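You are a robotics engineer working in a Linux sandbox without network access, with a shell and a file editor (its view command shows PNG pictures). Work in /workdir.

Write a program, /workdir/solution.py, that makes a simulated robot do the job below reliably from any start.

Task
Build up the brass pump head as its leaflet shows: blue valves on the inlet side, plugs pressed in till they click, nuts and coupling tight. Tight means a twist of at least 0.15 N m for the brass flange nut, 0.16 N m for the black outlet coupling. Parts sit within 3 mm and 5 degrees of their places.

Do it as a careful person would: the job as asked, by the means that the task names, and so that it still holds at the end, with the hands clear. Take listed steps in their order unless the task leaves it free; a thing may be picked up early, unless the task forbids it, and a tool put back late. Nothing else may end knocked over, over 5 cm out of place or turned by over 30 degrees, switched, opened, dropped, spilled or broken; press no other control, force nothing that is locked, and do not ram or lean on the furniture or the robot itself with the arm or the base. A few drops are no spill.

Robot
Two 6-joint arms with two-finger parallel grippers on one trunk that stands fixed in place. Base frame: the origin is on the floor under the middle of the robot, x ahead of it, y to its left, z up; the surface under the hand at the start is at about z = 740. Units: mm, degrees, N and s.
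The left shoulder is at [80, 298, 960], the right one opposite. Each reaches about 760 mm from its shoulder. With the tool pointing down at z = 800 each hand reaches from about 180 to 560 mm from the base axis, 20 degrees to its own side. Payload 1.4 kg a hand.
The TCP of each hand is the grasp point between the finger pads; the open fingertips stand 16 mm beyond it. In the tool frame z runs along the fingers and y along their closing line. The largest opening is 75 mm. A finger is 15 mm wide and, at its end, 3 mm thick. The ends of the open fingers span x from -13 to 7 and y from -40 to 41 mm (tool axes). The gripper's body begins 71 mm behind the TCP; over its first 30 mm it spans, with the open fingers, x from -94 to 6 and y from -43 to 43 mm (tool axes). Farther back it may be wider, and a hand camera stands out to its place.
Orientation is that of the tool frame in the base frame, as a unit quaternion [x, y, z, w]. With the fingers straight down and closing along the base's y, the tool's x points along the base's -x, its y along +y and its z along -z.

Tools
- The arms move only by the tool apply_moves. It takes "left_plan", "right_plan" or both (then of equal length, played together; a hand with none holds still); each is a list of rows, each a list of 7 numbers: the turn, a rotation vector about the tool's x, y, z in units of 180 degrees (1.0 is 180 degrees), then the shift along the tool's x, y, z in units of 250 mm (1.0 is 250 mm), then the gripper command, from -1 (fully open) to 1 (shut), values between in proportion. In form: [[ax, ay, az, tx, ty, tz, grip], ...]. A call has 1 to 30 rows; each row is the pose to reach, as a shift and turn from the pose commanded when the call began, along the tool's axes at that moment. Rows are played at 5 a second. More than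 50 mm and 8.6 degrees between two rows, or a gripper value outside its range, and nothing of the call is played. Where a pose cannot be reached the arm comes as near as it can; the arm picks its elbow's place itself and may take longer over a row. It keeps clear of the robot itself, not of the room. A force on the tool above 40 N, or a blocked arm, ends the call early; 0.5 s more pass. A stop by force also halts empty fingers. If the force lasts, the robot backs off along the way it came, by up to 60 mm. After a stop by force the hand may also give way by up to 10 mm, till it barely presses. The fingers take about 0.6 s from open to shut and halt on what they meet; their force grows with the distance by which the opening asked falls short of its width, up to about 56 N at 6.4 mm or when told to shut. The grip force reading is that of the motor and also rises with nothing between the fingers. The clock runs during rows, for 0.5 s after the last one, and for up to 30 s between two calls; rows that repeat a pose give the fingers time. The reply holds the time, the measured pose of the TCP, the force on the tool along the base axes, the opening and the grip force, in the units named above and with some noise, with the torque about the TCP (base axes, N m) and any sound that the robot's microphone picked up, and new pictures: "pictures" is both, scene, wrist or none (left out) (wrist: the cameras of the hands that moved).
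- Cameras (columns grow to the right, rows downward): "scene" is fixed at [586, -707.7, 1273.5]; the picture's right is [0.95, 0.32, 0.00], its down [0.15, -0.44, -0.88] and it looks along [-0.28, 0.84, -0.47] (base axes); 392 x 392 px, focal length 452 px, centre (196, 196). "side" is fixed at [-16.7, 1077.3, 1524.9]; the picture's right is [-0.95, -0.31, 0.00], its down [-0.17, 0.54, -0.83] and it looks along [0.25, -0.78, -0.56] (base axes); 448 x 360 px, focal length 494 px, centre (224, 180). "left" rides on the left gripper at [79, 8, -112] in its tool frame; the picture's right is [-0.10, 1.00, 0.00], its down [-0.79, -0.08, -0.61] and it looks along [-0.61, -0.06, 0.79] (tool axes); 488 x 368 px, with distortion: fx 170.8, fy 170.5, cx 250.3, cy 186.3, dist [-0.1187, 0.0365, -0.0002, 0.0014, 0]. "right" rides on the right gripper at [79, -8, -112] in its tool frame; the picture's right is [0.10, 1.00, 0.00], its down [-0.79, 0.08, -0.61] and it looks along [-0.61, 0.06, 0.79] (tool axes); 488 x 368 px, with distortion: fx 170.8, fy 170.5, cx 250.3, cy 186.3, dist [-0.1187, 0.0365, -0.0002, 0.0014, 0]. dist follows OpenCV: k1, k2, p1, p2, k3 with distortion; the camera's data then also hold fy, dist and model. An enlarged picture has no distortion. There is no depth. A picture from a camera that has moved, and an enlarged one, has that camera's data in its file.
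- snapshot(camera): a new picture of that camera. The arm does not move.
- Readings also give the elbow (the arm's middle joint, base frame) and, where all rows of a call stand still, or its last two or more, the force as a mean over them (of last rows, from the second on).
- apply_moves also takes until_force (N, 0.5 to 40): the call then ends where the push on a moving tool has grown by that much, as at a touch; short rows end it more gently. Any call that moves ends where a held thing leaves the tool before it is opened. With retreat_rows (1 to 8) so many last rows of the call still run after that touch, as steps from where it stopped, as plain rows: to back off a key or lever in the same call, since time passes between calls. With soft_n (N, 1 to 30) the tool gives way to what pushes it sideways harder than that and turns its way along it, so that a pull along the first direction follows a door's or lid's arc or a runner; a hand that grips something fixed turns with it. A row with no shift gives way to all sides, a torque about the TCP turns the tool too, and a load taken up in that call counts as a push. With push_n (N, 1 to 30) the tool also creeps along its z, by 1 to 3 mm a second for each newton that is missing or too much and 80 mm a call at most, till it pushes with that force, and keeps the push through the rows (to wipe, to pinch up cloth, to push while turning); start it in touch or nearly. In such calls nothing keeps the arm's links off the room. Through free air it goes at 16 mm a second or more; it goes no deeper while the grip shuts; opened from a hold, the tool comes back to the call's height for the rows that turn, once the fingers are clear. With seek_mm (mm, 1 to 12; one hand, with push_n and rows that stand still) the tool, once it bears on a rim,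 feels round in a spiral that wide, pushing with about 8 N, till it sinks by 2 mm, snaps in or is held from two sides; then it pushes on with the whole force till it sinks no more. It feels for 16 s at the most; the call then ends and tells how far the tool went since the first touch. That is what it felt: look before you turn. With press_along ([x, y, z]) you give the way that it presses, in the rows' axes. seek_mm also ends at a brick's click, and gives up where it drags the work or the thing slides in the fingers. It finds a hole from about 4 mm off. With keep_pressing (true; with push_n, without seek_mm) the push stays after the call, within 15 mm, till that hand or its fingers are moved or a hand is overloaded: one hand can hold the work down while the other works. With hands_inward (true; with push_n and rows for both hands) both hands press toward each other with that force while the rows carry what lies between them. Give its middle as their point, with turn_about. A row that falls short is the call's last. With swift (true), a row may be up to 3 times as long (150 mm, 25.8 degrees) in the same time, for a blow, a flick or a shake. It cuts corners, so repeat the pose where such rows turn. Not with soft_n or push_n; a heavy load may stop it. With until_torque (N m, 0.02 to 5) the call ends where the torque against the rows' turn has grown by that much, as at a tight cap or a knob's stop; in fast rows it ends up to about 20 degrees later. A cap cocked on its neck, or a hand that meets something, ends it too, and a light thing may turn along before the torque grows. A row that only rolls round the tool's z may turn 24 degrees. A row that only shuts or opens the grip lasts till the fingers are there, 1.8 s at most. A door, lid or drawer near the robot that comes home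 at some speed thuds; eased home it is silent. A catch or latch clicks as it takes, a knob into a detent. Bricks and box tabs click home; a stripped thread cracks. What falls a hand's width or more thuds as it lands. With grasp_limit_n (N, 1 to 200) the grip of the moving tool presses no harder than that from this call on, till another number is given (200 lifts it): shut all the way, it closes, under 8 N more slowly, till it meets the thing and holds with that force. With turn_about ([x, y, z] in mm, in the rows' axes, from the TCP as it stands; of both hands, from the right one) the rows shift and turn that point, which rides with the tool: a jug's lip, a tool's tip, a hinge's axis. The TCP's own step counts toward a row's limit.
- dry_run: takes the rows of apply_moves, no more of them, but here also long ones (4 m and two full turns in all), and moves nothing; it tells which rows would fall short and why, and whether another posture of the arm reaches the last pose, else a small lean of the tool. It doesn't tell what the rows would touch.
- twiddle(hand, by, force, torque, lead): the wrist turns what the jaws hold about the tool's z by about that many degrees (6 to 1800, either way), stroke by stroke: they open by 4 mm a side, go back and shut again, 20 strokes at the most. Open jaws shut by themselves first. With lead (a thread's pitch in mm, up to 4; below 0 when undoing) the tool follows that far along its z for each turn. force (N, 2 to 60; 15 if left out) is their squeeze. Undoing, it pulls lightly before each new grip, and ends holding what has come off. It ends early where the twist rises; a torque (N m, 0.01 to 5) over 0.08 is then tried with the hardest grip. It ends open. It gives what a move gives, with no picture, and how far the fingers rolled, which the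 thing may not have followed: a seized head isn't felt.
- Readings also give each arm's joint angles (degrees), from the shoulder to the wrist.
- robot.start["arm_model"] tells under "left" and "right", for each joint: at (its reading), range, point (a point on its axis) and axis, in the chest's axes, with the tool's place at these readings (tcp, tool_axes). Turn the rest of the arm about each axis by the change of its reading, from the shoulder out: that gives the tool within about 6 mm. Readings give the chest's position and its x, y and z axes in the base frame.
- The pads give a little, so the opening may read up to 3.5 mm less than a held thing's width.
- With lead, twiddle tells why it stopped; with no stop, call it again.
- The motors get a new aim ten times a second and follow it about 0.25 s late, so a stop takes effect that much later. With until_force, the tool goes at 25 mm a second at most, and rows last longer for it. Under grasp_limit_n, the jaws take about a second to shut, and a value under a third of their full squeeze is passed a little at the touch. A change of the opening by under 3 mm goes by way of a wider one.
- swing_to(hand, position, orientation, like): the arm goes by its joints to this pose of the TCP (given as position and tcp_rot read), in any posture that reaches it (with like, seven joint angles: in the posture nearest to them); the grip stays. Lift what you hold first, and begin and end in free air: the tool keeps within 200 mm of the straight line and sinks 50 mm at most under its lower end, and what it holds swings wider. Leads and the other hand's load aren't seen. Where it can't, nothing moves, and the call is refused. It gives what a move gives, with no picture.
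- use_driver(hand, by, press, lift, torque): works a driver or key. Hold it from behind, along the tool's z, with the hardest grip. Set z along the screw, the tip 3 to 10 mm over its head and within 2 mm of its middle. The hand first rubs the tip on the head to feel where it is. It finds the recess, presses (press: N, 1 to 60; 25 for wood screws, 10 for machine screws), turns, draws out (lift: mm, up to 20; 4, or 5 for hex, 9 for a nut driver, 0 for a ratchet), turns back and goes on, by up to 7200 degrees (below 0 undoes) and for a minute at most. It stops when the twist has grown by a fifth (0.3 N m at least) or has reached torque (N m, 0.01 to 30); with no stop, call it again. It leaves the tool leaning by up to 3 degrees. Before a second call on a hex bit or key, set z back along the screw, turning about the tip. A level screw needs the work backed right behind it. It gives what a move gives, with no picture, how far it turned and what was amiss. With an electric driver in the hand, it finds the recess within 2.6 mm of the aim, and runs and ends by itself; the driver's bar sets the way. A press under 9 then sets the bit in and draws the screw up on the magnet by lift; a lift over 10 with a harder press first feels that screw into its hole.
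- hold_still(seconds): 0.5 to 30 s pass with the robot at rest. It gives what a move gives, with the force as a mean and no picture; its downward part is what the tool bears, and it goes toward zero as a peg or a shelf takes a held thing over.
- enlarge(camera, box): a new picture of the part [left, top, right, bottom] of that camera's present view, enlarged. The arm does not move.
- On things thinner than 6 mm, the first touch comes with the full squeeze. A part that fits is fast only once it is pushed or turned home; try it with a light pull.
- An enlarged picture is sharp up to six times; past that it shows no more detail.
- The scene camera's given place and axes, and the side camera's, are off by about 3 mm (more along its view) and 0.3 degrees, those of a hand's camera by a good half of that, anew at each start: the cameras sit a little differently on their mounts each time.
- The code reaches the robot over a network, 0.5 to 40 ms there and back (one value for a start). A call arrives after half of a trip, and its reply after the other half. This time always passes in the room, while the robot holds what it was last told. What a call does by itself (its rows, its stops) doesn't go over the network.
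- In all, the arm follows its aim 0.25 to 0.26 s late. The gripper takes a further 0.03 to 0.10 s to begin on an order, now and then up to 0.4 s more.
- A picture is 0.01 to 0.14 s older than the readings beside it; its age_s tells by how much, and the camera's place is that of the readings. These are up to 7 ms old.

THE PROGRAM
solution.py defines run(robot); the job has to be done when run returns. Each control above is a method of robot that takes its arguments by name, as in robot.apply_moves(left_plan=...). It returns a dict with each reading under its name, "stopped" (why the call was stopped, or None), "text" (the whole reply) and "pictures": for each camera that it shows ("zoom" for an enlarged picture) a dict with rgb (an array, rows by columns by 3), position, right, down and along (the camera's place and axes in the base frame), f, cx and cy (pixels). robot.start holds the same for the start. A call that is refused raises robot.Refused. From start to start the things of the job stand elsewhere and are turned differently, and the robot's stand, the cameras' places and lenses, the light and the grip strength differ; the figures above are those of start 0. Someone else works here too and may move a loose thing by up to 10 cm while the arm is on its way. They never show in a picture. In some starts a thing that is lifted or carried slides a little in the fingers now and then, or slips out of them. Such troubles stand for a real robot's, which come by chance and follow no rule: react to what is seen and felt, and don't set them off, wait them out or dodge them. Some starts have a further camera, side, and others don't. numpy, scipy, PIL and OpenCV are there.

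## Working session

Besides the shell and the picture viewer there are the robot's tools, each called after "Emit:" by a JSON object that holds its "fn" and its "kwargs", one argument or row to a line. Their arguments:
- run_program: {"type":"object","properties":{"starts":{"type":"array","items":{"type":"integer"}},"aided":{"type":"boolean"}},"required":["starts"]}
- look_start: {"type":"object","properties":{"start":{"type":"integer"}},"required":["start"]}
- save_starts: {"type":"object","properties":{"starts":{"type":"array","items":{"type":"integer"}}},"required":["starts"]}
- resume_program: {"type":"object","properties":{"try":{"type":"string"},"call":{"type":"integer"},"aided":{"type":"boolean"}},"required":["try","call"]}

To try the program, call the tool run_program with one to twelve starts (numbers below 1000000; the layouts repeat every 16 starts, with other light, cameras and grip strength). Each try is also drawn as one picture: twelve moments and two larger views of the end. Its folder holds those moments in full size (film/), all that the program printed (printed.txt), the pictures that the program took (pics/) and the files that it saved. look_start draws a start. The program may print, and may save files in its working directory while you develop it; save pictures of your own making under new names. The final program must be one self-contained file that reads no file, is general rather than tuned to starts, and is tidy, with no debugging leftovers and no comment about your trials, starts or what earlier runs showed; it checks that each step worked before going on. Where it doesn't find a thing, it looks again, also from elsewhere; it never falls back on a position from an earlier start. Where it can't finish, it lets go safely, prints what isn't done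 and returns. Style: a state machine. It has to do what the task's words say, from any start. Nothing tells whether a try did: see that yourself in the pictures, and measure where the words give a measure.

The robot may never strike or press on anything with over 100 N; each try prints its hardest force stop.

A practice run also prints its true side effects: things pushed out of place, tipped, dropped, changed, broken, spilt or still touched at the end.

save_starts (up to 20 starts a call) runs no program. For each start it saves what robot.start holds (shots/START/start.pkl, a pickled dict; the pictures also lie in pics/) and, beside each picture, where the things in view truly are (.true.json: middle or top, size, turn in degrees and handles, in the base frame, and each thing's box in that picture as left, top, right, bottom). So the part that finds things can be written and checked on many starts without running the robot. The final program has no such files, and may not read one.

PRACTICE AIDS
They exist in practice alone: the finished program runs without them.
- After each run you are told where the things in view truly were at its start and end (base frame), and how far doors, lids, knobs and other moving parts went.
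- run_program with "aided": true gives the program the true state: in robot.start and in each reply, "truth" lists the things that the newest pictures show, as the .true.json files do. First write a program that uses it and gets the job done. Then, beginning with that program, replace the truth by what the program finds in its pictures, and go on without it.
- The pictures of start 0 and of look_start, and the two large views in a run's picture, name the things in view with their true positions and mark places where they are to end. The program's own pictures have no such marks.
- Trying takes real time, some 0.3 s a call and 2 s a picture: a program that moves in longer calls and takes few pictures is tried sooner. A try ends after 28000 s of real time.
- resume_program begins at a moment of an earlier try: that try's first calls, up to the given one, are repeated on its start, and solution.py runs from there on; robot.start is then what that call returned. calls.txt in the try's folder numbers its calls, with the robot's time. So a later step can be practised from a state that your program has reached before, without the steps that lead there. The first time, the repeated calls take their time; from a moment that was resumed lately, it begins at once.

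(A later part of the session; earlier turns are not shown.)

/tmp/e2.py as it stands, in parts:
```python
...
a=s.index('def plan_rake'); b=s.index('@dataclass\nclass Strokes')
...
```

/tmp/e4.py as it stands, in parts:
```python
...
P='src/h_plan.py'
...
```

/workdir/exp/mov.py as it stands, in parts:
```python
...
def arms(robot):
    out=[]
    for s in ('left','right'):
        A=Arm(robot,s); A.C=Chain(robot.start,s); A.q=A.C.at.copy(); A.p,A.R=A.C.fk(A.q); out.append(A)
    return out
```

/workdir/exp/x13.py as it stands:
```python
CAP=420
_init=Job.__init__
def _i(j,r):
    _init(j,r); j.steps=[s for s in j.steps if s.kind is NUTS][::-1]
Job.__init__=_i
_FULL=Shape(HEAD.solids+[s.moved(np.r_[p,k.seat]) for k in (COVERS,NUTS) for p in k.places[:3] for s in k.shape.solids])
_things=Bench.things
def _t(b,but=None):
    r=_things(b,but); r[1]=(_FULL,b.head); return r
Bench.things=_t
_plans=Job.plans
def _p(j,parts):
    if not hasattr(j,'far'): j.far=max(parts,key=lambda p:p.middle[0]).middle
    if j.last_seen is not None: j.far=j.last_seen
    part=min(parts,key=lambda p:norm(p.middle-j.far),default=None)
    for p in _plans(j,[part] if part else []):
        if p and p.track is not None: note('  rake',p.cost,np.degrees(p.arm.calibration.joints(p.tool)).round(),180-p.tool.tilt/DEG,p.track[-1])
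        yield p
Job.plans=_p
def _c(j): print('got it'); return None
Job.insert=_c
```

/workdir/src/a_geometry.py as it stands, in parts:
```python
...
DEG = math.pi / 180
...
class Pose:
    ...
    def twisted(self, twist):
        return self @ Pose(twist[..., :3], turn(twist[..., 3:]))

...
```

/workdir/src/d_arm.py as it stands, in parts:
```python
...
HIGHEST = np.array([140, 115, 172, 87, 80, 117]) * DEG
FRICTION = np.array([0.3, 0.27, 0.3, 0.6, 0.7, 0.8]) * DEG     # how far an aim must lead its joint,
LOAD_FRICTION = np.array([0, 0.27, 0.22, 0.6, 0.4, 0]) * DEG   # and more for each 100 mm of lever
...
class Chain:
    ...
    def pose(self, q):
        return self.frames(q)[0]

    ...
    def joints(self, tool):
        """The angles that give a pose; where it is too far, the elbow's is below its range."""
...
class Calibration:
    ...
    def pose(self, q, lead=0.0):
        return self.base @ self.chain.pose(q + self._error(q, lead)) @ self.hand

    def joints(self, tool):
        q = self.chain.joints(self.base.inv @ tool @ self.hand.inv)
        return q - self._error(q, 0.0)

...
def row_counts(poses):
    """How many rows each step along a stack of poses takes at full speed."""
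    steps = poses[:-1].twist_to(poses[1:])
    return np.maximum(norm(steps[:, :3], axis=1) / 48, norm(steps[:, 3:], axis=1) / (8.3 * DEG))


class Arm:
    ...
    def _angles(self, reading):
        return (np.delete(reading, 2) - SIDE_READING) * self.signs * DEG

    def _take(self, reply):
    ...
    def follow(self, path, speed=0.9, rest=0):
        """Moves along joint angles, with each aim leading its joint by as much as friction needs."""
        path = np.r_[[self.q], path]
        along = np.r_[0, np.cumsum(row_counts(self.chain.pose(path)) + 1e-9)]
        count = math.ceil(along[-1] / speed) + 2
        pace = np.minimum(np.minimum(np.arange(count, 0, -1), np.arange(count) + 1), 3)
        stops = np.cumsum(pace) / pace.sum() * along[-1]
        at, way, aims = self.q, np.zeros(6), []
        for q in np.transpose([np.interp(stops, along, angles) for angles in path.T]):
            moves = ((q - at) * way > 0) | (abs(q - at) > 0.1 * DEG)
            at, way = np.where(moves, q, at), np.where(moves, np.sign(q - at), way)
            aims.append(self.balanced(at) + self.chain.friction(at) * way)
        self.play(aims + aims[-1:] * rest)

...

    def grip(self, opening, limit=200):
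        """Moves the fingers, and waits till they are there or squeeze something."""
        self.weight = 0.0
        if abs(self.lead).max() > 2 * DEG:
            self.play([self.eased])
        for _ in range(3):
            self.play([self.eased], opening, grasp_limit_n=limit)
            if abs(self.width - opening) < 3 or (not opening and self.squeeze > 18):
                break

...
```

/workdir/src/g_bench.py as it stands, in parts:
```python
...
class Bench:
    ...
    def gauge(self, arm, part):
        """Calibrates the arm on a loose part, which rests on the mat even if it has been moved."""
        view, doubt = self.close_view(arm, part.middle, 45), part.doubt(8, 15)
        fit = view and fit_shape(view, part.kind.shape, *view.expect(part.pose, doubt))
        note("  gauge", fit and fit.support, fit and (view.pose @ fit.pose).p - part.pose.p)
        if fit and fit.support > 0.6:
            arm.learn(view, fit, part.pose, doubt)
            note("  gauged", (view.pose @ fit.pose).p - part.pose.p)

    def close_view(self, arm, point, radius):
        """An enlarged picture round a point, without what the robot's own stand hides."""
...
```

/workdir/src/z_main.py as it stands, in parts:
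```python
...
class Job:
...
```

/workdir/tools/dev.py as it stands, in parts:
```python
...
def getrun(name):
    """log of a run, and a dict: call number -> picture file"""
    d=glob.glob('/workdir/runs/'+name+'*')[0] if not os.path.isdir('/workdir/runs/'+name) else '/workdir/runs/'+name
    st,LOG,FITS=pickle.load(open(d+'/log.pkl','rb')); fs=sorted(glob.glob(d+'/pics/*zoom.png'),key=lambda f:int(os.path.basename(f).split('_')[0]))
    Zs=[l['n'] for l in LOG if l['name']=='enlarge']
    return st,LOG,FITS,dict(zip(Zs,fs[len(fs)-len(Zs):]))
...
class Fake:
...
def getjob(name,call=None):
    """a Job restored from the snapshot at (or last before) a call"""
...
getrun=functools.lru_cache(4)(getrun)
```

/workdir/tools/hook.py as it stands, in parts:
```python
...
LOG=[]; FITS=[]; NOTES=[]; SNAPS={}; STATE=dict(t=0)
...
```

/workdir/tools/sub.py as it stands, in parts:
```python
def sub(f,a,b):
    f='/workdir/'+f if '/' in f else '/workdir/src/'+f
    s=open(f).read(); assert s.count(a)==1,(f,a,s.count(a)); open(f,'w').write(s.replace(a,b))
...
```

```bash
cd /workdir && cat src/i_skills.py; cat /tmp/tk.py; cat /tmp/d3.py; ls; ls runs 2>/dev/null | tail -12
```

```text
# ----------------------------------------------------------------------------------------------
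# Fine work with soft, sticky joints
# ----------------------------------------------------------------------------------------------


def landing_error(arm, held, goal, span):
    """By how much a held part would miss its goal if the shoulder alone lowered it.

    Gives the miss in x, in y and by its heading at the distance span, and how it changes with each joint.
    """
    part = arm.tool @ held
    jacobian = arm.chain.jacobian(arm.q, held.p)
    sinking = np.eye(3) - np.outer(jacobian[:3, SHOULDER], Z) / jacobian[2, SHOULDER]
    return (np.r_[(sinking @ (part.p - goal.p))[:2], span * wrap(part.yaw - goal.yaw, math.pi)],
            np.r_[(sinking @ jacobian[:3])[:2], span * jacobian[5:]])


def trim(arm, held, goal, span, tolerance):
    """Steers a held part over its goal with the wrist; tells whether it got near.

    A joint that has come to rest jumps when it is nudged, so each one backs off and comes up anew.
    """
    joints = np.array([PITCH, SIDE, ROLL] if span else [PITCH, SIDE])
    lead = np.where(abs(arm.lead) > 0.45 * arm.friction, arm.lead, 0.8 * arm.friction)
    for turns_left in range(5, -1, -1):
        miss, change = landing_error(arm, held, goal, span)
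        note("  trim", miss, np.degrees(arm.lead))
        if norm(miss) < tolerance or not turns_left or abs(lead[joints]).max() > 3 * DEG:
            break
        step = np.zeros(6)
        step[joints] = -np.linalg.lstsq(change[:, joints], miss, rcond=None)[0]
        moved = abs(step) * norm(change, axis=0) > 0.5 * tolerance
        aim = np.where(moved, arm.balanced(arm.q + step) + lead, arm.eased)
        back = moved * (2 * lead + np.sign(lead) * (abs(step) + 1.0 * DEG))
        arm.play(aim - np.outer([1, 1, 0.3, 0.15, 0, 0], back))
        lead = np.where(moved, arm.lead, lead)
    return norm(miss) < 3


def sink(arm, point, depth):
    """Lowers a point of the tool by the shoulder alone, while friction holds the other joints."""
    start = arm.eased
    start[SHOULDER] = (arm.balanced(arm.q) + arm.friction)[SHOULDER]
    end = start.copy()
    end[SHOULDER] -= depth / arm.chain.jacobian(arm.q, point)[2, SHOULDER]
    arm.play(start + np.outer([0, 0.3, 0.6, 0.85, 1, 1], end - start))


def press(arm, point, most):
    """Presses down ever harder with a point of the tool, up to a force; tells whether something clicked."""
    for force in range(4, most + 1, 3):
        if not arm.clicked:
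            with suppress(Mishap):    # far out, the robot takes this for a blocked arm
                arm.play(np.linspace(arm.aim, arm.bearing_down(arm.q, point, force), 4)[1:])
            note("  press", force, (arm.tool @ point)[2] - MAT_Z, arm.heard)
    arm.play(np.linspace(arm.aim, arm.eased, 4)[1:])
    return arm.clicked


def bearing_along(arm, tools, point, force):
    """The aims that take the tool through a stack of poses while a point of it presses down."""
    path = arm.calibration.joints(tools)
    ways = np.clip(np.gradient(path, axis=0) / (0.15 * DEG), -1, 1) * (np.arange(6) != SHOULDER)
    return arm.bearing_down(path, point, force) + arm.chain.friction(path) * ways


def sway(arm, point, way):
    """Bears down lightly with a point of the tool, and urges it to and fro."""
    shifts = np.outer(np.r_[np.linspace(0, 12, 7), np.linspace(8, -10, 7), 0], way)
    arm.play(bearing_along(arm, arm.tool.shifted(shifts), point, 2))


def turned_about(tool, pivot, angle):
    """The tool turned clockwise about the upright through pivot."""
    return Pose(pivot) @ spin(Z, -angle) @ Pose(-pivot) @ tool


def stroke(arm, pivot, angle, pitch):
    """Screws on what the fingers hold by an angle, bearing down lightly; tells whether it resisted."""
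    angles = np.linspace(0, angle, max(math.ceil(angle / (7.5 * DEG)), 1) + 1)
    tools = turned_about(arm.tool, pivot, angles).shifted(np.outer(-angles * pitch / (2 * math.pi), Z))
    aims = bearing_along(arm, tools, arm.tool.inv @ pivot, 1.5)
    return any(arm.play(part, until_torque=0.3) or arm.torque[2] > 0.27
               for part in np.array_split(aims, math.ceil(len(aims) / 14)))


def wrench(arm, pivot, angle, torque):
    """Turns what the fingers hold in small steps, by an angle at most; tells whether it came to bear this torque."""
    lead = 3 * DEG
    for _ in range(80):
        before = arm.tool
        arm.play([arm.calibration.joints(turned_about(before, pivot, lead)) + BALANCE] * 2)
        note("  TW", angle / DEG, lead / DEG, arm.width, arm.torque[2], arm.tool.p[2] - pivot[2])
        angle += (arm.tool @ before.inv).yaw
        lead = min(lead + 0.5 * DEG, 5 * DEG)
        if arm.torque[2] >= torque or angle < 0:
            break
    return arm.torque[2] >= torque
import re,sys,glob,numpy as np
for d in sorted(glob.glob(f'runs/{sys.argv[1]}_*')):
    L=open(d+'/notes.txt').read().split('\n'); pos=None; pend=None; print(d)
    for l in L:
        m=re.search(r'identify nut (\S+) \[(\S+) (\S+) ',l)
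        if m and float(m[1])>.55 and float(m[3])>-125:
            p=np.array([float(m[2]),float(m[3])])
            if pend: print('  ',pend,'=> moved',(p-pos).round()); pend=None
            pos=p
        if ' rake ' in l: rake=l.split('rake')[1]
        if 'hooked' in l: hook=l.split('hooked')[1]; n=l.split()[0]
        if 'gauge' in l: print('  ',l)
        if 'dragged' in l: pend=f"{n} {pos} {re.sub(r'[.]+ ',' ',rake)} hook{hook} drag{l.split('dragged')[1].split(']')[0]}]"
from dev import *
run=sys.argv[1]; st,LOG,FITS,FF=getrun(run)
for rg in sys.argv[2:]:
    a,b=map(int,rg.split('-'))
    for l in LOG[a-1:b]:
        r=l['rep']; ks=[k for k in l['kw'] if k.endswith('plan')]
        if not ks: print(l['n'],l['name']); continue
        s=ks[0][:-5]; P=np.array(l['kw'][ks[0]])
        print(l['n'],r['t'],s,len(P),'last',(P[-1]*([180]*3+[250]*3+[1])).round(1),{k:v for k,v in l['kw'].items() if k!=ks[0]},r[s+'_position'],r[s+'_joint angles'],r[s+'_width'],r[s+'_finger_force'],r[s+'_wrist_force'],r['stopped'])
__pycache__
exp
pics
py
runs
shots
solution.py
src
start0
tools
view
028_start145
028_start146
028_start147
028_start152
029_start120
029_start136
029_start152
029_start168
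029_start24
029_start56
029_start72
029_start8
```

```bash
cd /workdir && python3 /tmp/tk.py 029 | head -70; grep -n "" runs/029_start120/calls.txt | sed -n 100,120p | cut -c1-200
```

```text
runs/029_start120
   [65 78s]   gauge 0.70 [5.11 5.97 -0.31]
   [65 78s]   gauged [5.22 4.69 0.04]
   [72 [729.9 -27.6]  9.83 [18 90 38 -13 -31 -78.] 72.00 [-23.16 -9.42 0.] hook [0.1 -0.13 -1.68] drag [-18.03 -6.69 -3.98] => moved [-18.  -6.]
   [84 115s]   gauge 0.74 [4.7 2.99 0.02]
   [84 115s]   gauged [4.22 3.19 0.02]
   [89 127s]   gauge 0.76 [1.24 -0.23 0.53]
   [89 127s]   gauged [1.08 -0.35 0.04]
   [97 [715.8 -32. ]  -3.55 [20 84 40 -2 -23 -63.] 64.00 [-69.43 -28.37 0.] hook [-0.54 0.01 -0.77] drag [-58.05 -22.28 -5.26] => moved [-54. -21.]
   [109 157s]   gauge 0.17 [-2.23 -1.24 -0.19]
   [117 175s]   gauge 0.72 [-6.44 -3.38 -0.82]
   [117 175s]   gauged [-6.04 -2.76 -0.04]
   [124 [664.2 -49.7]  -17.72 [20 71 59 2 4 51.] 52.00 [-39.66 -30.44 0.] hook [-0.88 -0.47 1.41] drag [-30.08 -18.15 -2.32] => moved [-35. -22.]
   [136 219s]   gauge 0.72 [1.62 2.09 -0.3]
   [136 219s]   gauged [1.59 2. -0.01]
   [143 [630.4 -69.8]  -3.37 [18 63 76 -6 -2 47.] 52.00 [-69.55 -28.06 0.] hook [0.86 0.51 -0.82] drag [-54.09 -19.78 -2.81] => moved [-59. -21.]
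runs/029_start136
   [65 79s]   gauge 0.76 [2.43 2.48 -4.5]
   [65 79s]   gauged [4.44 2.52 -0.01]
   [72 [724.7 -19.6]  3.74 [18 87 40 -6 -31 -82.] 68.00 [-23.03 -9.72 0.] hook [0.09 -1.51 -4.23] drag [-15.49 -8.03 -5.23] => moved [-20.  -9.]
   [84 116s]   gauge 0.71 [4.26 4.76 0.26]
   [84 116s]   gauged [3.48 4.87 0.03]
   [91 [707.1 -23.7]  -11.32 [18 83 40 0 -3 54.] 60.00 [-45.01 -59.99 0.] hook [-1.49 0.42 -0.37] drag [-40.46 -44.12 -6.07] => moved [-38. -48.]
   [105 147s]   gauge 0.04 [-0.62 1.21 0.01]
   [114 164s]   gauge 0.72 [-7.22 -0.43 -0.63]
   [114 164s]   gauged [-6.9 -0.05 -0.04]
   [120 171s]   gauge 0.72 [2.43 -3.37 -3.14]
   [120 171s]   gauged [2.86 -3.26 -0.16]
   [129 [682.8 -61.9]  -24.76 [17 71 64 -7 3 66.] 56.00 [-70.06 -26.78 0.] hook [-1. 1.13 -3.04] drag [-60.01 -18.03 -8.24] => moved [-73. -28.]
runs/029_start152
   [64 76s]   gauge 0.79 [4.09 3.16 -2.12]
   [64 76s]   gauged [4.67 3.6 0.]
   [71 [722.5 -26.9]  3.90 [18 87 40 -7 -31 -82.] 68.00 [-15.25 -19.81 0.] hook [-0.41 0.26 -3.9] drag [-12.23 -9.57 -5.11] => moved [-15. -10.]
   [83 111s]   gauge 0.77 [5.16 3.16 -0.2]
   [83 111s]   gauged [4.89 2.67 0.03]
   [90 [711.8 -35.7]  -5.98 [21 83 40 3 -16 -61.] 60.00 [-69.5 -28.18 0.] hook [-1.8 -2.07 -3.79] drag [-57.59 -25.14 -5.91] => moved [-55. -25.]
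   [102 147s]   gauge 0.75 [1.59 4.06 -0.7]
   [102 147s]   gauged [1.82 3.95 0.01]
   [107 154s]   gauge 0.78 [5.87 -1.18 -0.07]
   [107 154s]   gauged [5.62 -1.05 0.01]
runs/029_start168
   [65 78s]   gauge 0.71 [1.9 6.78 -1.5]
   [65 78s]   gauged [3.01 4.92 0.07]
   [74 [730.2 -21.5]  9.17 [21 87 35 -1 -16 -59.] 64.00 [-59.45 -45.73 0.] hook [0.09 -0.11 3.69] drag [-57.63 -36.66 -17.15] => moved [-3. -2.]
   [86 117s]   gauge 0.74 [3.75 4.1 0.72]
   [86 117s]   gauged [3.43 3.48 0.06]
   [94 [730.2 -20.4]  9.73 [18 89 40 -13 -31 -79.] 72.00 [-23.07 -9.62 0.] hook [-1.32 -0.49 -3.05] drag [-19.6 -6.49 -5.07] => moved [-17.  -7.]
   [106 153s]   gauge 0.69 [4.96 2.02 0.27]
   [106 153s]   gauged [4.13 2.59 0.04]
   [114 [716.7 -24.8]  -4.89 [18 85 42 -7 -3 63.] 64.00 [-46.11 -19.33 0.] hook [0.62 -1. -0.28] drag [-37.73 -13.05 -4.29] => moved [-32. -15.]
   [127 191s]   gauge 0.70 [1.85 1.81 -0.31]
   [127 191s]   gauged [1.64 2.02 0.]
   [134 [686.3 -38. ]  -20.59 [19 74 63 -12 3 66.] 60.00 [-59.34 -45.86 0.] hook [-0.18 -0.29 -1.34] drag [-51.47 -33.11 -3.96] => moved [-56. -35.]
   [152 238s]   gauge 0.72 [-4.43 -0.98 -0.98]
   [152 238s]   gauged [-4.17 -0.92 -0.06]
   [158 [630.7 -71.9]  -17.49 [17 62 79 -9 -3 54.] 52.00 [-15.47 -19.64 0.] hook [-0.31 0.56 -0.68] drag [-8.43 -6.62 -2.9] => moved [-11.  -9.]
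runs/029_start24
   [67 84s]   gauge 0.79 [3.4 5.62 -0.44]
   [67 84s]   gauged [3.48 4.72 0.03]
   [76 [726.1 -28.4]  5.74 [18 88 38 -6 -30 -81.] 68.00 [-23.15 -9.44 0.] hook [-0.83 0.1 -3.4] drag [-17.31 -5.93 -6.42] => moved [-19.  -6.]
   [88 123s]   gauge 0.78 [4.58 1.98 -0.28]
   [88 123s]   gauged [4.36 2.33 0.]
   [95 [710.3 -32.9]  -5.63 [18 84 39 0 -3 63.] 60.00 [-69.37 -28.5 0.] hook [-2.23 0.49 -2.05] drag [-61.66 -18.66 -5.67] => moved [-57. -22.]
   [111 158s]   gauge 0.78 [3.76 1.52 0.9]
   [111 158s]   gauged [3.57 1.25 0.07]
runs/029_start56
   [65 79s]   gauge 0.77 [1.97 4.05 -3.2]
   [65 79s]   gauged [3.61 3.33 0.02]
   [72 [718.5 -23.6]  3.52 [18 86 41 -7 -31 -82.] 68.00 [-15.13 -19.9 0.] hook [-2.03 -1.34 -5.36] drag [-13.67 -10.07 -6.24] => moved [-15. -11.]
   [84 114s]   gauge 0.77 [3.54 2.26 -0.23]
100:100 146.4 s enlarge
101:101 148.2 s apply_moves
102:102 151.6 s apply_moves
103:103 151.7 s enlarge
104:104 152.0 s enlarge
105:105 152.1 s enlarge
106:106 153.2 s enlarge
107:107 154.8 s apply_moves
108:108 157.2 s apply_moves
109:109 157.2 s enlarge
110:110 157.5 s enlarge
111:111 157.6 s enlarge
112:112 159.1 s enlarge
113:113 160.3 s enlarge
114:114 161.6 s enlarge
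115:115 171.2 s apply_moves
116:116 175.2 s apply_moves
117:117 175.2 s enlarge
118:118 175.4 s enlarge
119:119 175.6 s enlarge
120:120 176.6 s enlarge
```

```bash
cd /workdir && cat > /tmp/js.py <<'E'
from dev import *
import sys
run=sys.argv[1]; st,LOG,FITS,FF=getrun(run)
job=getjob(run) if False else None
import inspect
print([n for n in dir() if not n.startswith('_')][:200])
E
./py /tmp/js.py 029_start120 | cut -c1-2500; sed -n 1,80p tools/dev.py 2>/dev/null || (cat py; ls tools)
```

```text
['ANY', 'ARCHES', 'AXES', 'AZIMUTH', 'Arm', 'BALANCE', 'BLACK', 'BLUE', 'BLUE_VALVE', 'BLUE_VALVES', 'BRASS', 'Bench', 'CELL', 'COUPLING', 'COUPLINGS', 'COVER', 'COVERS', 'Calibration', 'Chain', 'DEG', 'ELBOW', 'Enum', 'FACETS', 'FAR', 'FF', 'FINGER', 'FINGER_BALLS', 'FITS', 'FLATTEST', 'FRICTION', 'Fake', 'Fit', 'GRID', 'HAND_BALLS', 'HEAD', 'HEEL', 'HIGHEST', 'HOVER', 'Image', 'JETTER', 'JETTERS', 'Job', 'KINDS', 'Kind', 'LEANS', 'LIKELY', 'LINKS', 'LOAD_FRICTION', 'LOG', 'LOWEST', 'MAT', 'MAT_HUE', 'MAT_Z', 'MOST_TRIES', 'Mishap', 'NO_LOAD', 'NUT', 'NUTS', 'OPEN', 'OUTLET', 'PAD', 'PAL', 'PALM', 'PECKS', 'PITCH', 'PLATE', 'PLUG', 'PLUGS', 'PORTS', 'PORT_Y', 'Part', 'Plan', 'Pose', 'Prism', 'RED', 'RED_VALVE', 'RED_VALVES', 'ROLL', 'ROUND', 'ROW_X', 'Rotation', 'Round', 'SHOULDER', 'SIDE', 'SIDE_READING', 'SNUG', 'STAND', 'STAND_FRONT', 'STEEL', 'STIFFNESS', 'STUDS', 'STUD_Y', 'SURVEY_POINTS', 'Shape', 'Solid', 'State', 'Step', 'Strokes', 'TIP', 'View', 'WOOD', 'WRIST_FRICTION', 'X', 'Y', 'Z', 'above', 'allowed', 'arm_balls', 'auto', 'ball', 'ball_row', 'bearing_along', 'best_landing', 'best_seating', 'best_set_down', 'box', 'box_distance', 'camera_pose', 'cheapest', 'circle_samples', 'colour_scores', 'combinations', 'copy', 'cv2', 'dataclass', 'dip', 'draw', 'edge_candidates',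 'find_head', 'fit_colours', 'fit_edges', 'fit_shape', 'functools', 'getjob', 'getrun', 'gettint', 'getview', 'glob', 'gripper_pieces', 'grips', 'hand_balls', 'hues', 'identify', 'inspect', 'job', 'json', 'label', 'landing_error', 'level_grid', 'line_samples', 'load', 'lookout', 'mapim', 'mat_hue', 'match', 'math', 'morph', 'norm', 'note', 'np', 'oldrun', 'onz', 'os', 'pickle', 'picture_box', 'plan_drag', 'plan_pick', 'plan_rake', 'plan_strokes', 'plot', 'posture_cost', 'press', 'probes', 'rate', 'ray', 'resting_parts', 'ring', 'rotvec', 'row_counts', 'run', 'signed_distance', 'sink', 'skew', 'slack', 'slides', 'spin', 'spread', 'spread_about', 'st', 'stroke', 'stuffim', 'suppress', 'surprise', 'sway', 'sys', 'tile', 'time', 'tool_turn', 'trail', 'travel']
import sys,glob,os,time
sys.path.insert(0,'/workdir/tools')
from io_ import *
for _f in sorted(glob.glob('/workdir/src/[a-y]_*.py')): exec(compile(open(_f).read(),_f,'exec'))
def draw(view,items,im=None,scale=1):
    im=view.rgb.astype(np.uint8).copy() if im is None else im
    if scale!=1: im=cv2.resize(im,None,fx=scale,fy=scale,interpolation=cv2.INTER_CUBIC)
    for shape,pose,col in items:
        pts,pix,n,s=visible_edges(view,shape,pose)
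        for p,nn in zip(pix,n):
            t=np.array([nn[1],-nn[0]])*.7
            a=((p-t+.5)*scale-.5)*16;b=((p+t+.5)*scale-.5)*16
            cv2.line(im,(int(a[0]),int(a[1])),(int(b[0]),int(b[1])),col,1,cv2.LINE_AA,4)
    return im
def label(im,t,y=12):
    cv2.putText(im,t,(2,y),0,.42,(0,0,0),3);cv2.putText(im,t,(2,y),0,.42,(255,255,0),1); return im
PAL=np.array([[0,110,0],[70,110,160],[220,170,0],[255,0,0],[0,0,255],[0,0,0],[200,200,200],[150,70,30],[0,0,0]],np.float32)
def stuffim(view):
    s=view.stuff.copy(); s[...,STEEL]-=s[...,BLACK]*.7
    im=np.clip(s@PAL,0,255); im[view.hidden>0]=im[view.hidden>0]*.5+[60,0,60]; return im.astype(np.uint8)
def twdeg(t): return np.r_[t[:3],np.degrees(t[3:])]
def oldrun(d):
    """pictures of exp runs matched with their log entries"""
    st,LOG=pickle.load(open(d+'/log.pkl','rb')); fs=sorted(glob.glob(d+'/pics/*zoom.png')); out=[]; last=st; hist=[]
    for l in LOG:
        if 'left_position' in l['rep']: last=l['rep']; hist.append(l)
        if l['name']=='enlarge': out.append(dict(file=fs[len(out)],cam=l['kw']['camera'],rep=last,move=hist[-1] if hist else None))
    return st,out
def getrun(name):
    """log of a run, and a dict: call number -> picture file"""
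    d=glob.glob('/workdir/runs/'+name+'*')[0] if not os.path.isdir('/workdir/runs/'+name) else '/workdir/runs/'+name
    st,LOG,FITS=pickle.load(open(d+'/log.pkl','rb')); fs=sorted(glob.glob(d+'/pics/*zoom.png'),key=lambda f:int(os.path.basename(f).split('_')[0]))
    Zs=[l['n'] for l in LOG if l['name']=='enlarge']
    return st,LOG,FITS,dict(zip(Zs,fs[len(fs)-len(Zs):]))
def truth(s):
    T=json.load(open(glob.glob(f'/workdir/shots/{s%16}/pics/*scene.true.json')[0])); return T if isinstance(T,list) else T['things']
def note(*a): pass

class Fake:
    class Refused(Exception): pass
    def __init__(s,st): s.start=dict(st,pictures={c:dict(p,rgb=np.zeros(p['rgb'],np.uint8)) for c,p in st['pictures'].items()})
def getjob(name,call=None):
    """a Job restored from the snapshot at (or last before) a call"""
    if 'Job' not in globals(): exec(compile(open('/workdir/src/z_main.py').read(),'/workdir/src/z_main.py','exec'),globals())
    st,SN=pickle.load(open('/workdir/runs/'+name+'/snaps.pkl','rb')); S=SN[min(SN) if call is None else max(k for k in SN if k<=call)]
    j=Job(Fake(st)); b=j.bench=Bench(Pose(*S['head'])); b.parts=[Part(KINDS[k],Pose(p,R),s) for k,p,R,s in S['parts']]
    b.clear=np.unpackbits(S['clear']).reshape(b.clear.shape)>0; b._chart(); left=[(KINDS[k],p) for k,p in S['steps']]
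    if len(left)>10 or call:
        j.done=[Step(s.kind,s.place,Pose()) for s in j.steps[:[(s.kind,s.place) for s in j.steps].index(left[0])]]; b.build_up((s.kind,s.place) for s in j.done)
    b.bare=np.unpackbits(S.get('bare',S['clear'])).reshape(b.clear.shape)>0
    j.steps=[Step(*s) for s in left]; j.arm=j.arms[S['arm']]
    for a,d in zip(j.arms,S['arms']):
        a.q,a.aim,a.opening,a.width=d['q'],d['aim'],d['opening'],d['width']; c=a.calibration; c.state,c.covariance,c.seen_at=d['state'],d['cov'],d['seen']
    return j
exec(compile(open('/workdir/src/z_main.py').read(),'/workdir/src/z_main.py','exec'))
np.set_printoptions(precision=2,suppress=True,linewidth=200)
def getview(r,n,w=75):
    st,LOG,FITS,F=getrun(r); l=LOG[n-1]; v=View(dict(l['rep']['pictures']['zoom'],rgb=np.array(Image.open(F[n]).convert('RGB'))),gettint(r,l['kw']['camera']),Pose(*l['cam'][:2]),l['cam'][2])
    m=Pose((79,8 if l['kw']['camera']=='left' else -8,-112),turn(rotvec(np.array([[-.1,1,0],[-.79,-.08,-.61],[-.61,-.06,.79]] if l['kw']['camera']=='left' else [[.1,1,0],[-.79,.08,-.61],[-.61,.06,.79]]).T)))
    for g in gripper_pieces(w): v.hide(m.inv@g,2.)
    v.mount=m
    return v
def mapim(j):
    b=j.bench; im=np.zeros(b.clear.shape+(3,),np.uint8); im[b.clear]=(0,110,0); im[b.to_low<0]=(150,150,150); im[b.to_tall<0]=(200,60,60)
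    for sh,p in b.things()[1:]:
        for s in sh.solids: cv2.polylines(im,[cv2.convexHull(np.rint((b.head.inv@p@s.corners-GRID[0,0])[:,:2]/CELL).astype(np.int32))],True,(255,255,0))
    return np.ascontiguousarray(im[::-1])

_T={}
def gettint(r,cam):
    if (r,cam) not in _T:
        f=glob.glob(f'/workdir/runs/{r}*/pics/000_{cam}.png'); _T[r,cam]=mat_hue(hues(np.array(Image.open(f[0]).convert('RGB')))) if f else MAT_HUE
    return _T[r,cam]
import functools
getrun=functools.lru_cache(4)(getrun)
```

```bash
cd /workdir && cat > /tmp/js.py <<'E'
from dev import *
import sys
run=sys.argv[1]; st,LOG,FITS,FF=getrun(run)
j=Job(Fake(st))
last=st
for l in LOG:
    ks=[k for k in l['kw'] if k.endswith('plan')]
    if ks:
        s=ks[0][:-5]; a=j.arms[s=='right']; P=np.array(l['kw'][ks[0]])
        q0=a._angles(last[s+'_joint angles']); T=a.chain.pose(q0)
        poses=T.twisted(np.c_[P[:,3:6]*250,P[:,:3]*math.pi])
        Q=np.r_[[q0],a.chain.joints(poses)]
        d=np.degrees(np.diff(Q,axis=0))
        if len(P)>4: print(l['n'],s,len(P),'max step',abs(d).max(0).round(),'end',np.degrees(a._angles(l['rep'][s+'_joint angles'])).round())
        if str(l['n']) in sys.argv[2:]: print(np.degrees(Q).round(1))
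    if 'left_position' in l['rep']: last=l['rep']
E
./py /tmp/js.py 029_start120 108 116
```

```text
4 left 11 max step [9. 2. 1. 1. 1. 3.] end [ 50.  -0. 100.  75.  -1.  -0.]
6 right 9 max step [3. 1. 1. 1. 1. 4.] end [-50.  -0. 100.  75.   0.  -0.]
8 left 15 max step [6. 3. 2. 4. 1. 1.] end [-15.  24.  83.  32.   1.  -1.]
12 left 8 max step [4. 2. 1. 7. 1. 1.] end [-37.  25.  77.  68.  -1.  -3.]
23 left 9 max step [5. 1. 2. 2. 1. 1.] end [-5. 33. 66. 61. -0. -2.]
29 left 7 max step [4. 3. 3. 2. 1. 1.] end [11. 24. 78. 67. -1. -3.]
36 left 10 max step [6. 3. 4. 1. 1. 1.] end [-30.   5. 104.  71.  -0.  -2.]
44 left 14 max step [7. 1. 2. 0. 1. 1.] end [ 50.  -0. 100.  75.   0.   0.]
46 right 16 max step [7. 3. 3. 1. 1. 1.] end [27. 31. 68. 60.  0. -1.]
52 right 7 max step [2. 2. 1. 8. 1. 0.] end [21. 39. 67. 28.  1. -1.]
56 right 7 max step [3. 3. 1. 6. 1. 1.] end [11. 33. 69. 52.  1. -1.]
64 right 18 max step [1. 3. 2. 4. 2. 6.] end [ 19.  77.  54.  -8. -28. -83.]
69 right 8 max step [ 0.  6.  2. 11.  2.  3.] end [ 19.  81.  55. -21. -30. -78.]
70 right 7 max step [1. 2. 4. 3. 1. 1.] end [ 18.  89.  38. -13. -31. -78.]
71 right 6 max step [0. 1. 0. 0. 4. 0.] end [ 18.  89.  38. -13. -31. -78.]
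72 right 6 max step [0. 1. 0. 0. 0. 0.] end [ 18.  90.  38. -13. -31. -78.]
74 right 12 max step [0. 1. 2. 1. 1. 1.] end [ 18.  84.  55. -27. -31. -79.]
76 right 5 max step [0. 2. 4. 5. 1. 1.] end [ 19.  79.  65. -32. -30. -79.]
77 right 20 max step [1. 4. 4. 9. 2. 6.] end [22. 40. 63. 43.  1. -1.]
83 right 13 max step [1. 4. 2. 5. 1. 6.] end [16. 76. 53. -5. -5. 62.]
88 right 21 max step [1. 5. 1. 3. 1. 7.] end [ 21.  74.  57.  -9. -22. -62.]
93 right 8 max step [0. 3. 2. 3. 0. 1.] end [ 21.  74.  56.  -9. -22. -62.]
94 right 7 max step [1. 2. 4. 2. 1. 2.] end [ 20.  83.  42.  -2. -23. -63.]
95 right 6 max step [0. 1. 1. 6. 4. 0.] end [ 20.  83.  42.  -2. -22. -63.]
96 right 6 max step [0. 0. 0. 5. 2. 0.] end [ 20.  83.  42.  -4. -22. -63.]
97 right 6 max step [0. 1. 0. 1. 1. 0.] end [ 20.  84.  42.  -4. -22. -63.]
99 right 12 max step [0. 2. 5. 3. 0. 1.] end [ 20.  69.  79. -28. -22. -64.]
101 right 6 max step [1. 2. 3. 3. 0. 1.] end [ 21.  63.  87. -31. -21. -63.]
102 right 14 max step [0. 4. 2. 6. 2. 6.] end [22. 26. 82. 36.  1. -1.]
108 right 9 max step [1. 9. 8. 2. 6. 5.] end [ 16.  76.  36.  26. -32. -30.]
[[ 21.7  26.5  81.6  36.    0.9  -1. ]
 [ 21.   29.9  78.7  34.3  -1.9  -3.6]
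 [ 20.3  35.3  73.8  33.3  -5.5  -6.7]
 [ 19.3  43.5  66.5  31.8 -11.  -11.4]
 [ 18.3  51.8  58.9  30.3 -16.7 -16.3]
 [ 17.2  60.4  51.3  28.7 -22.5 -21.2]
 [ 16.1  68.8  43.7  27.  -28.2 -26.2]
 [ 15.4  74.3  38.8  25.9 -32.1 -29.4]
 [ 15.1  77.   36.4  25.3 -33.9 -31.1]
 [ 15.1  77.   36.4  25.3 -33.9 -31.1]]
116 right 17 max step [0. 4. 3. 3. 2. 7.] end [ 16.  66.  74. -11.  -4.  70.]
[[ 15.7  77.   33.2  27.2 -32.5 -30.3]
 [ 15.8  74.1  32.9  30.  -30.9 -27.3]
 [ 15.8  72.9  35.   26.6 -29.6 -22.5]
 [ 15.8  71.4  38.1  24.3 -27.5 -15.1]
 [ 15.8  70.2  41.2  21.7 -25.4  -7.8]
 [ 16.3  69.2  44.2  19.1 -23.4  -0.5]
 [ 16.3  68.2  47.2  16.5 -21.4   6.7]
 [ 16.3  67.2  50.2  13.8 -19.3  14. ]
 [ 16.4  66.3  53.2  11.  -17.3  21.2]
 [ 16.4  65.5  56.1   8.2 -15.3  28.4]
 [ 16.4  64.7  59.    5.4 -13.2  35.6]
 [ 16.5  64.   62.    2.5 -11.2  42.7]
 [ 16.5  63.4  64.9  -0.4  -9.2  49.9]
 [ 16.5  62.9  67.7  -3.4  -7.2  57. ]
 [ 16.6  62.5  70.6  -6.6  -5.2  64.1]
 [ 16.6  66.   72.7  -9.1  -3.9  68.8]
 [ 16.6  66.9  73.5 -11.   -3.4  70.7]
 [ 16.6  66.9  73.5 -11.   -3.4  70.7]]
121 right 8 max step [1. 4. 2. 4. 2. 5.] end [18. 64. 66.  2.  2. 50.]
122 right 8 max step [1. 1. 1. 2. 1. 2.] end [20. 70. 59.  3.  4. 52.]
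123 right 6 max step [0. 1. 1. 6. 5. 0.] end [20. 70. 59.  2.  3. 52.]
124 right 6 max step [0. 1. 0. 1. 0. 0.] end [20. 71. 59.  2.  3. 52.]
126 right 12 max step [0. 1. 2. 1. 1. 1.] end [ 18.  63.  79. -13.   1.  51.]
128 right 6 max step [1. 2. 2. 3. 1. 1.] end [ 17.  57.  85. -13.  -1.  50.]
129 right 11 max step [1. 5. 3. 6. 1. 7.] end [21. 18. 94. 32.  1. -1.]
135 right 10 max step [1. 6. 2. 5. 1. 7.] end [16. 57. 80. -5. -4. 45.]
140 right 8 max step [0. 4. 2. 1. 1. 1.] end [18. 62. 76. -6. -2. 47.]
141 right 6 max step [0. 1. 0. 2. 5. 0.] end [18. 62. 76. -6. -4. 47.]
142 right 6 max step [0. 0. 0. 3. 3. 0.] end [18. 62. 76. -6. -3. 47.]
143 right 6 max step [0. 1. 0. 1. 0. 0.] end [18. 64. 76. -7. -3. 47.]
145 right 12 max step [0. 1. 3. 1. 0. 1.] end [ 17.  54. 100. -25.  -4.  47.]
147 right 6 max step [1. 2. 2. 2. 1. 1.] end [ 15.  48. 104. -23.  -6.  45.]
148 right 11 max step [1. 3. 3. 9. 2. 6.] end [22. 27. 77. 50.  1. -1.]
154 right 8 max step [ 1.  4.  3. 11.  5.  4.] end [27. 47. 92. -2. 22. 18.]
157 right 9 max step [1. 1. 2. 1. 1. 1.] end [27. 53. 93. -8. 22. 18.]
159 right 6 max step [0. 3. 1. 2. 1. 1.] end [27. 47. 92. -2. 22. 18.]
161 right 11 max step [3. 3. 6. 5. 3. 3.] end [46. 61. 49. 24.  2. -1.]
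163 right 6 max step [0. 2. 1. 1. 1. 1.] end [46. 62. 52. 20.  2. -0.]
```

```bash
cd /workdir && cat > /tmp/e.py <<'E'
from sub import *
sub('src/d_arm.py','''FRICTION = np.array([0.3, 0.27''','''FASTEST = np.array([9, 4.5, 5.5, 12, 9, 24]) * DEG             # for a row, lest the arm be left swinging
FRICTION = np.array([0.3, 0.27''')
sub('src/d_arm.py','''        along = np.r_[0, np.cumsum(row_counts(self.chain.pose(path)) + 1e-9)]
''','''        rows = np.maximum(row_counts(self.chain.pose(path)), (abs(np.diff(path, axis=0)) / FASTEST).max(1))
        along = np.r_[0, np.cumsum(rows + 1e-9)]
''')
sub('src/d_arm.py','''    def grip(self, opening, limit=200):''','''    def settle(self):
        """Waits till an outstretched arm has stopped swinging."""
        self._take(self.robot.hold_still(seconds=2))

    def grip(self, opening, limit=200):''')
sub('src/g_bench.py','''        view, doubt = self.close_view(arm, part.middle, 45), part.doubt(8, 15)
''','''        arm.settle()
        view, doubt = self.close_view(arm, part.middle, 45), part.doubt(8, 15)
''')
E
./py /tmp/e.py && python3 tools/build.py exp/x13.py
```

```text
built ['exp/x13.py'] 2279
```

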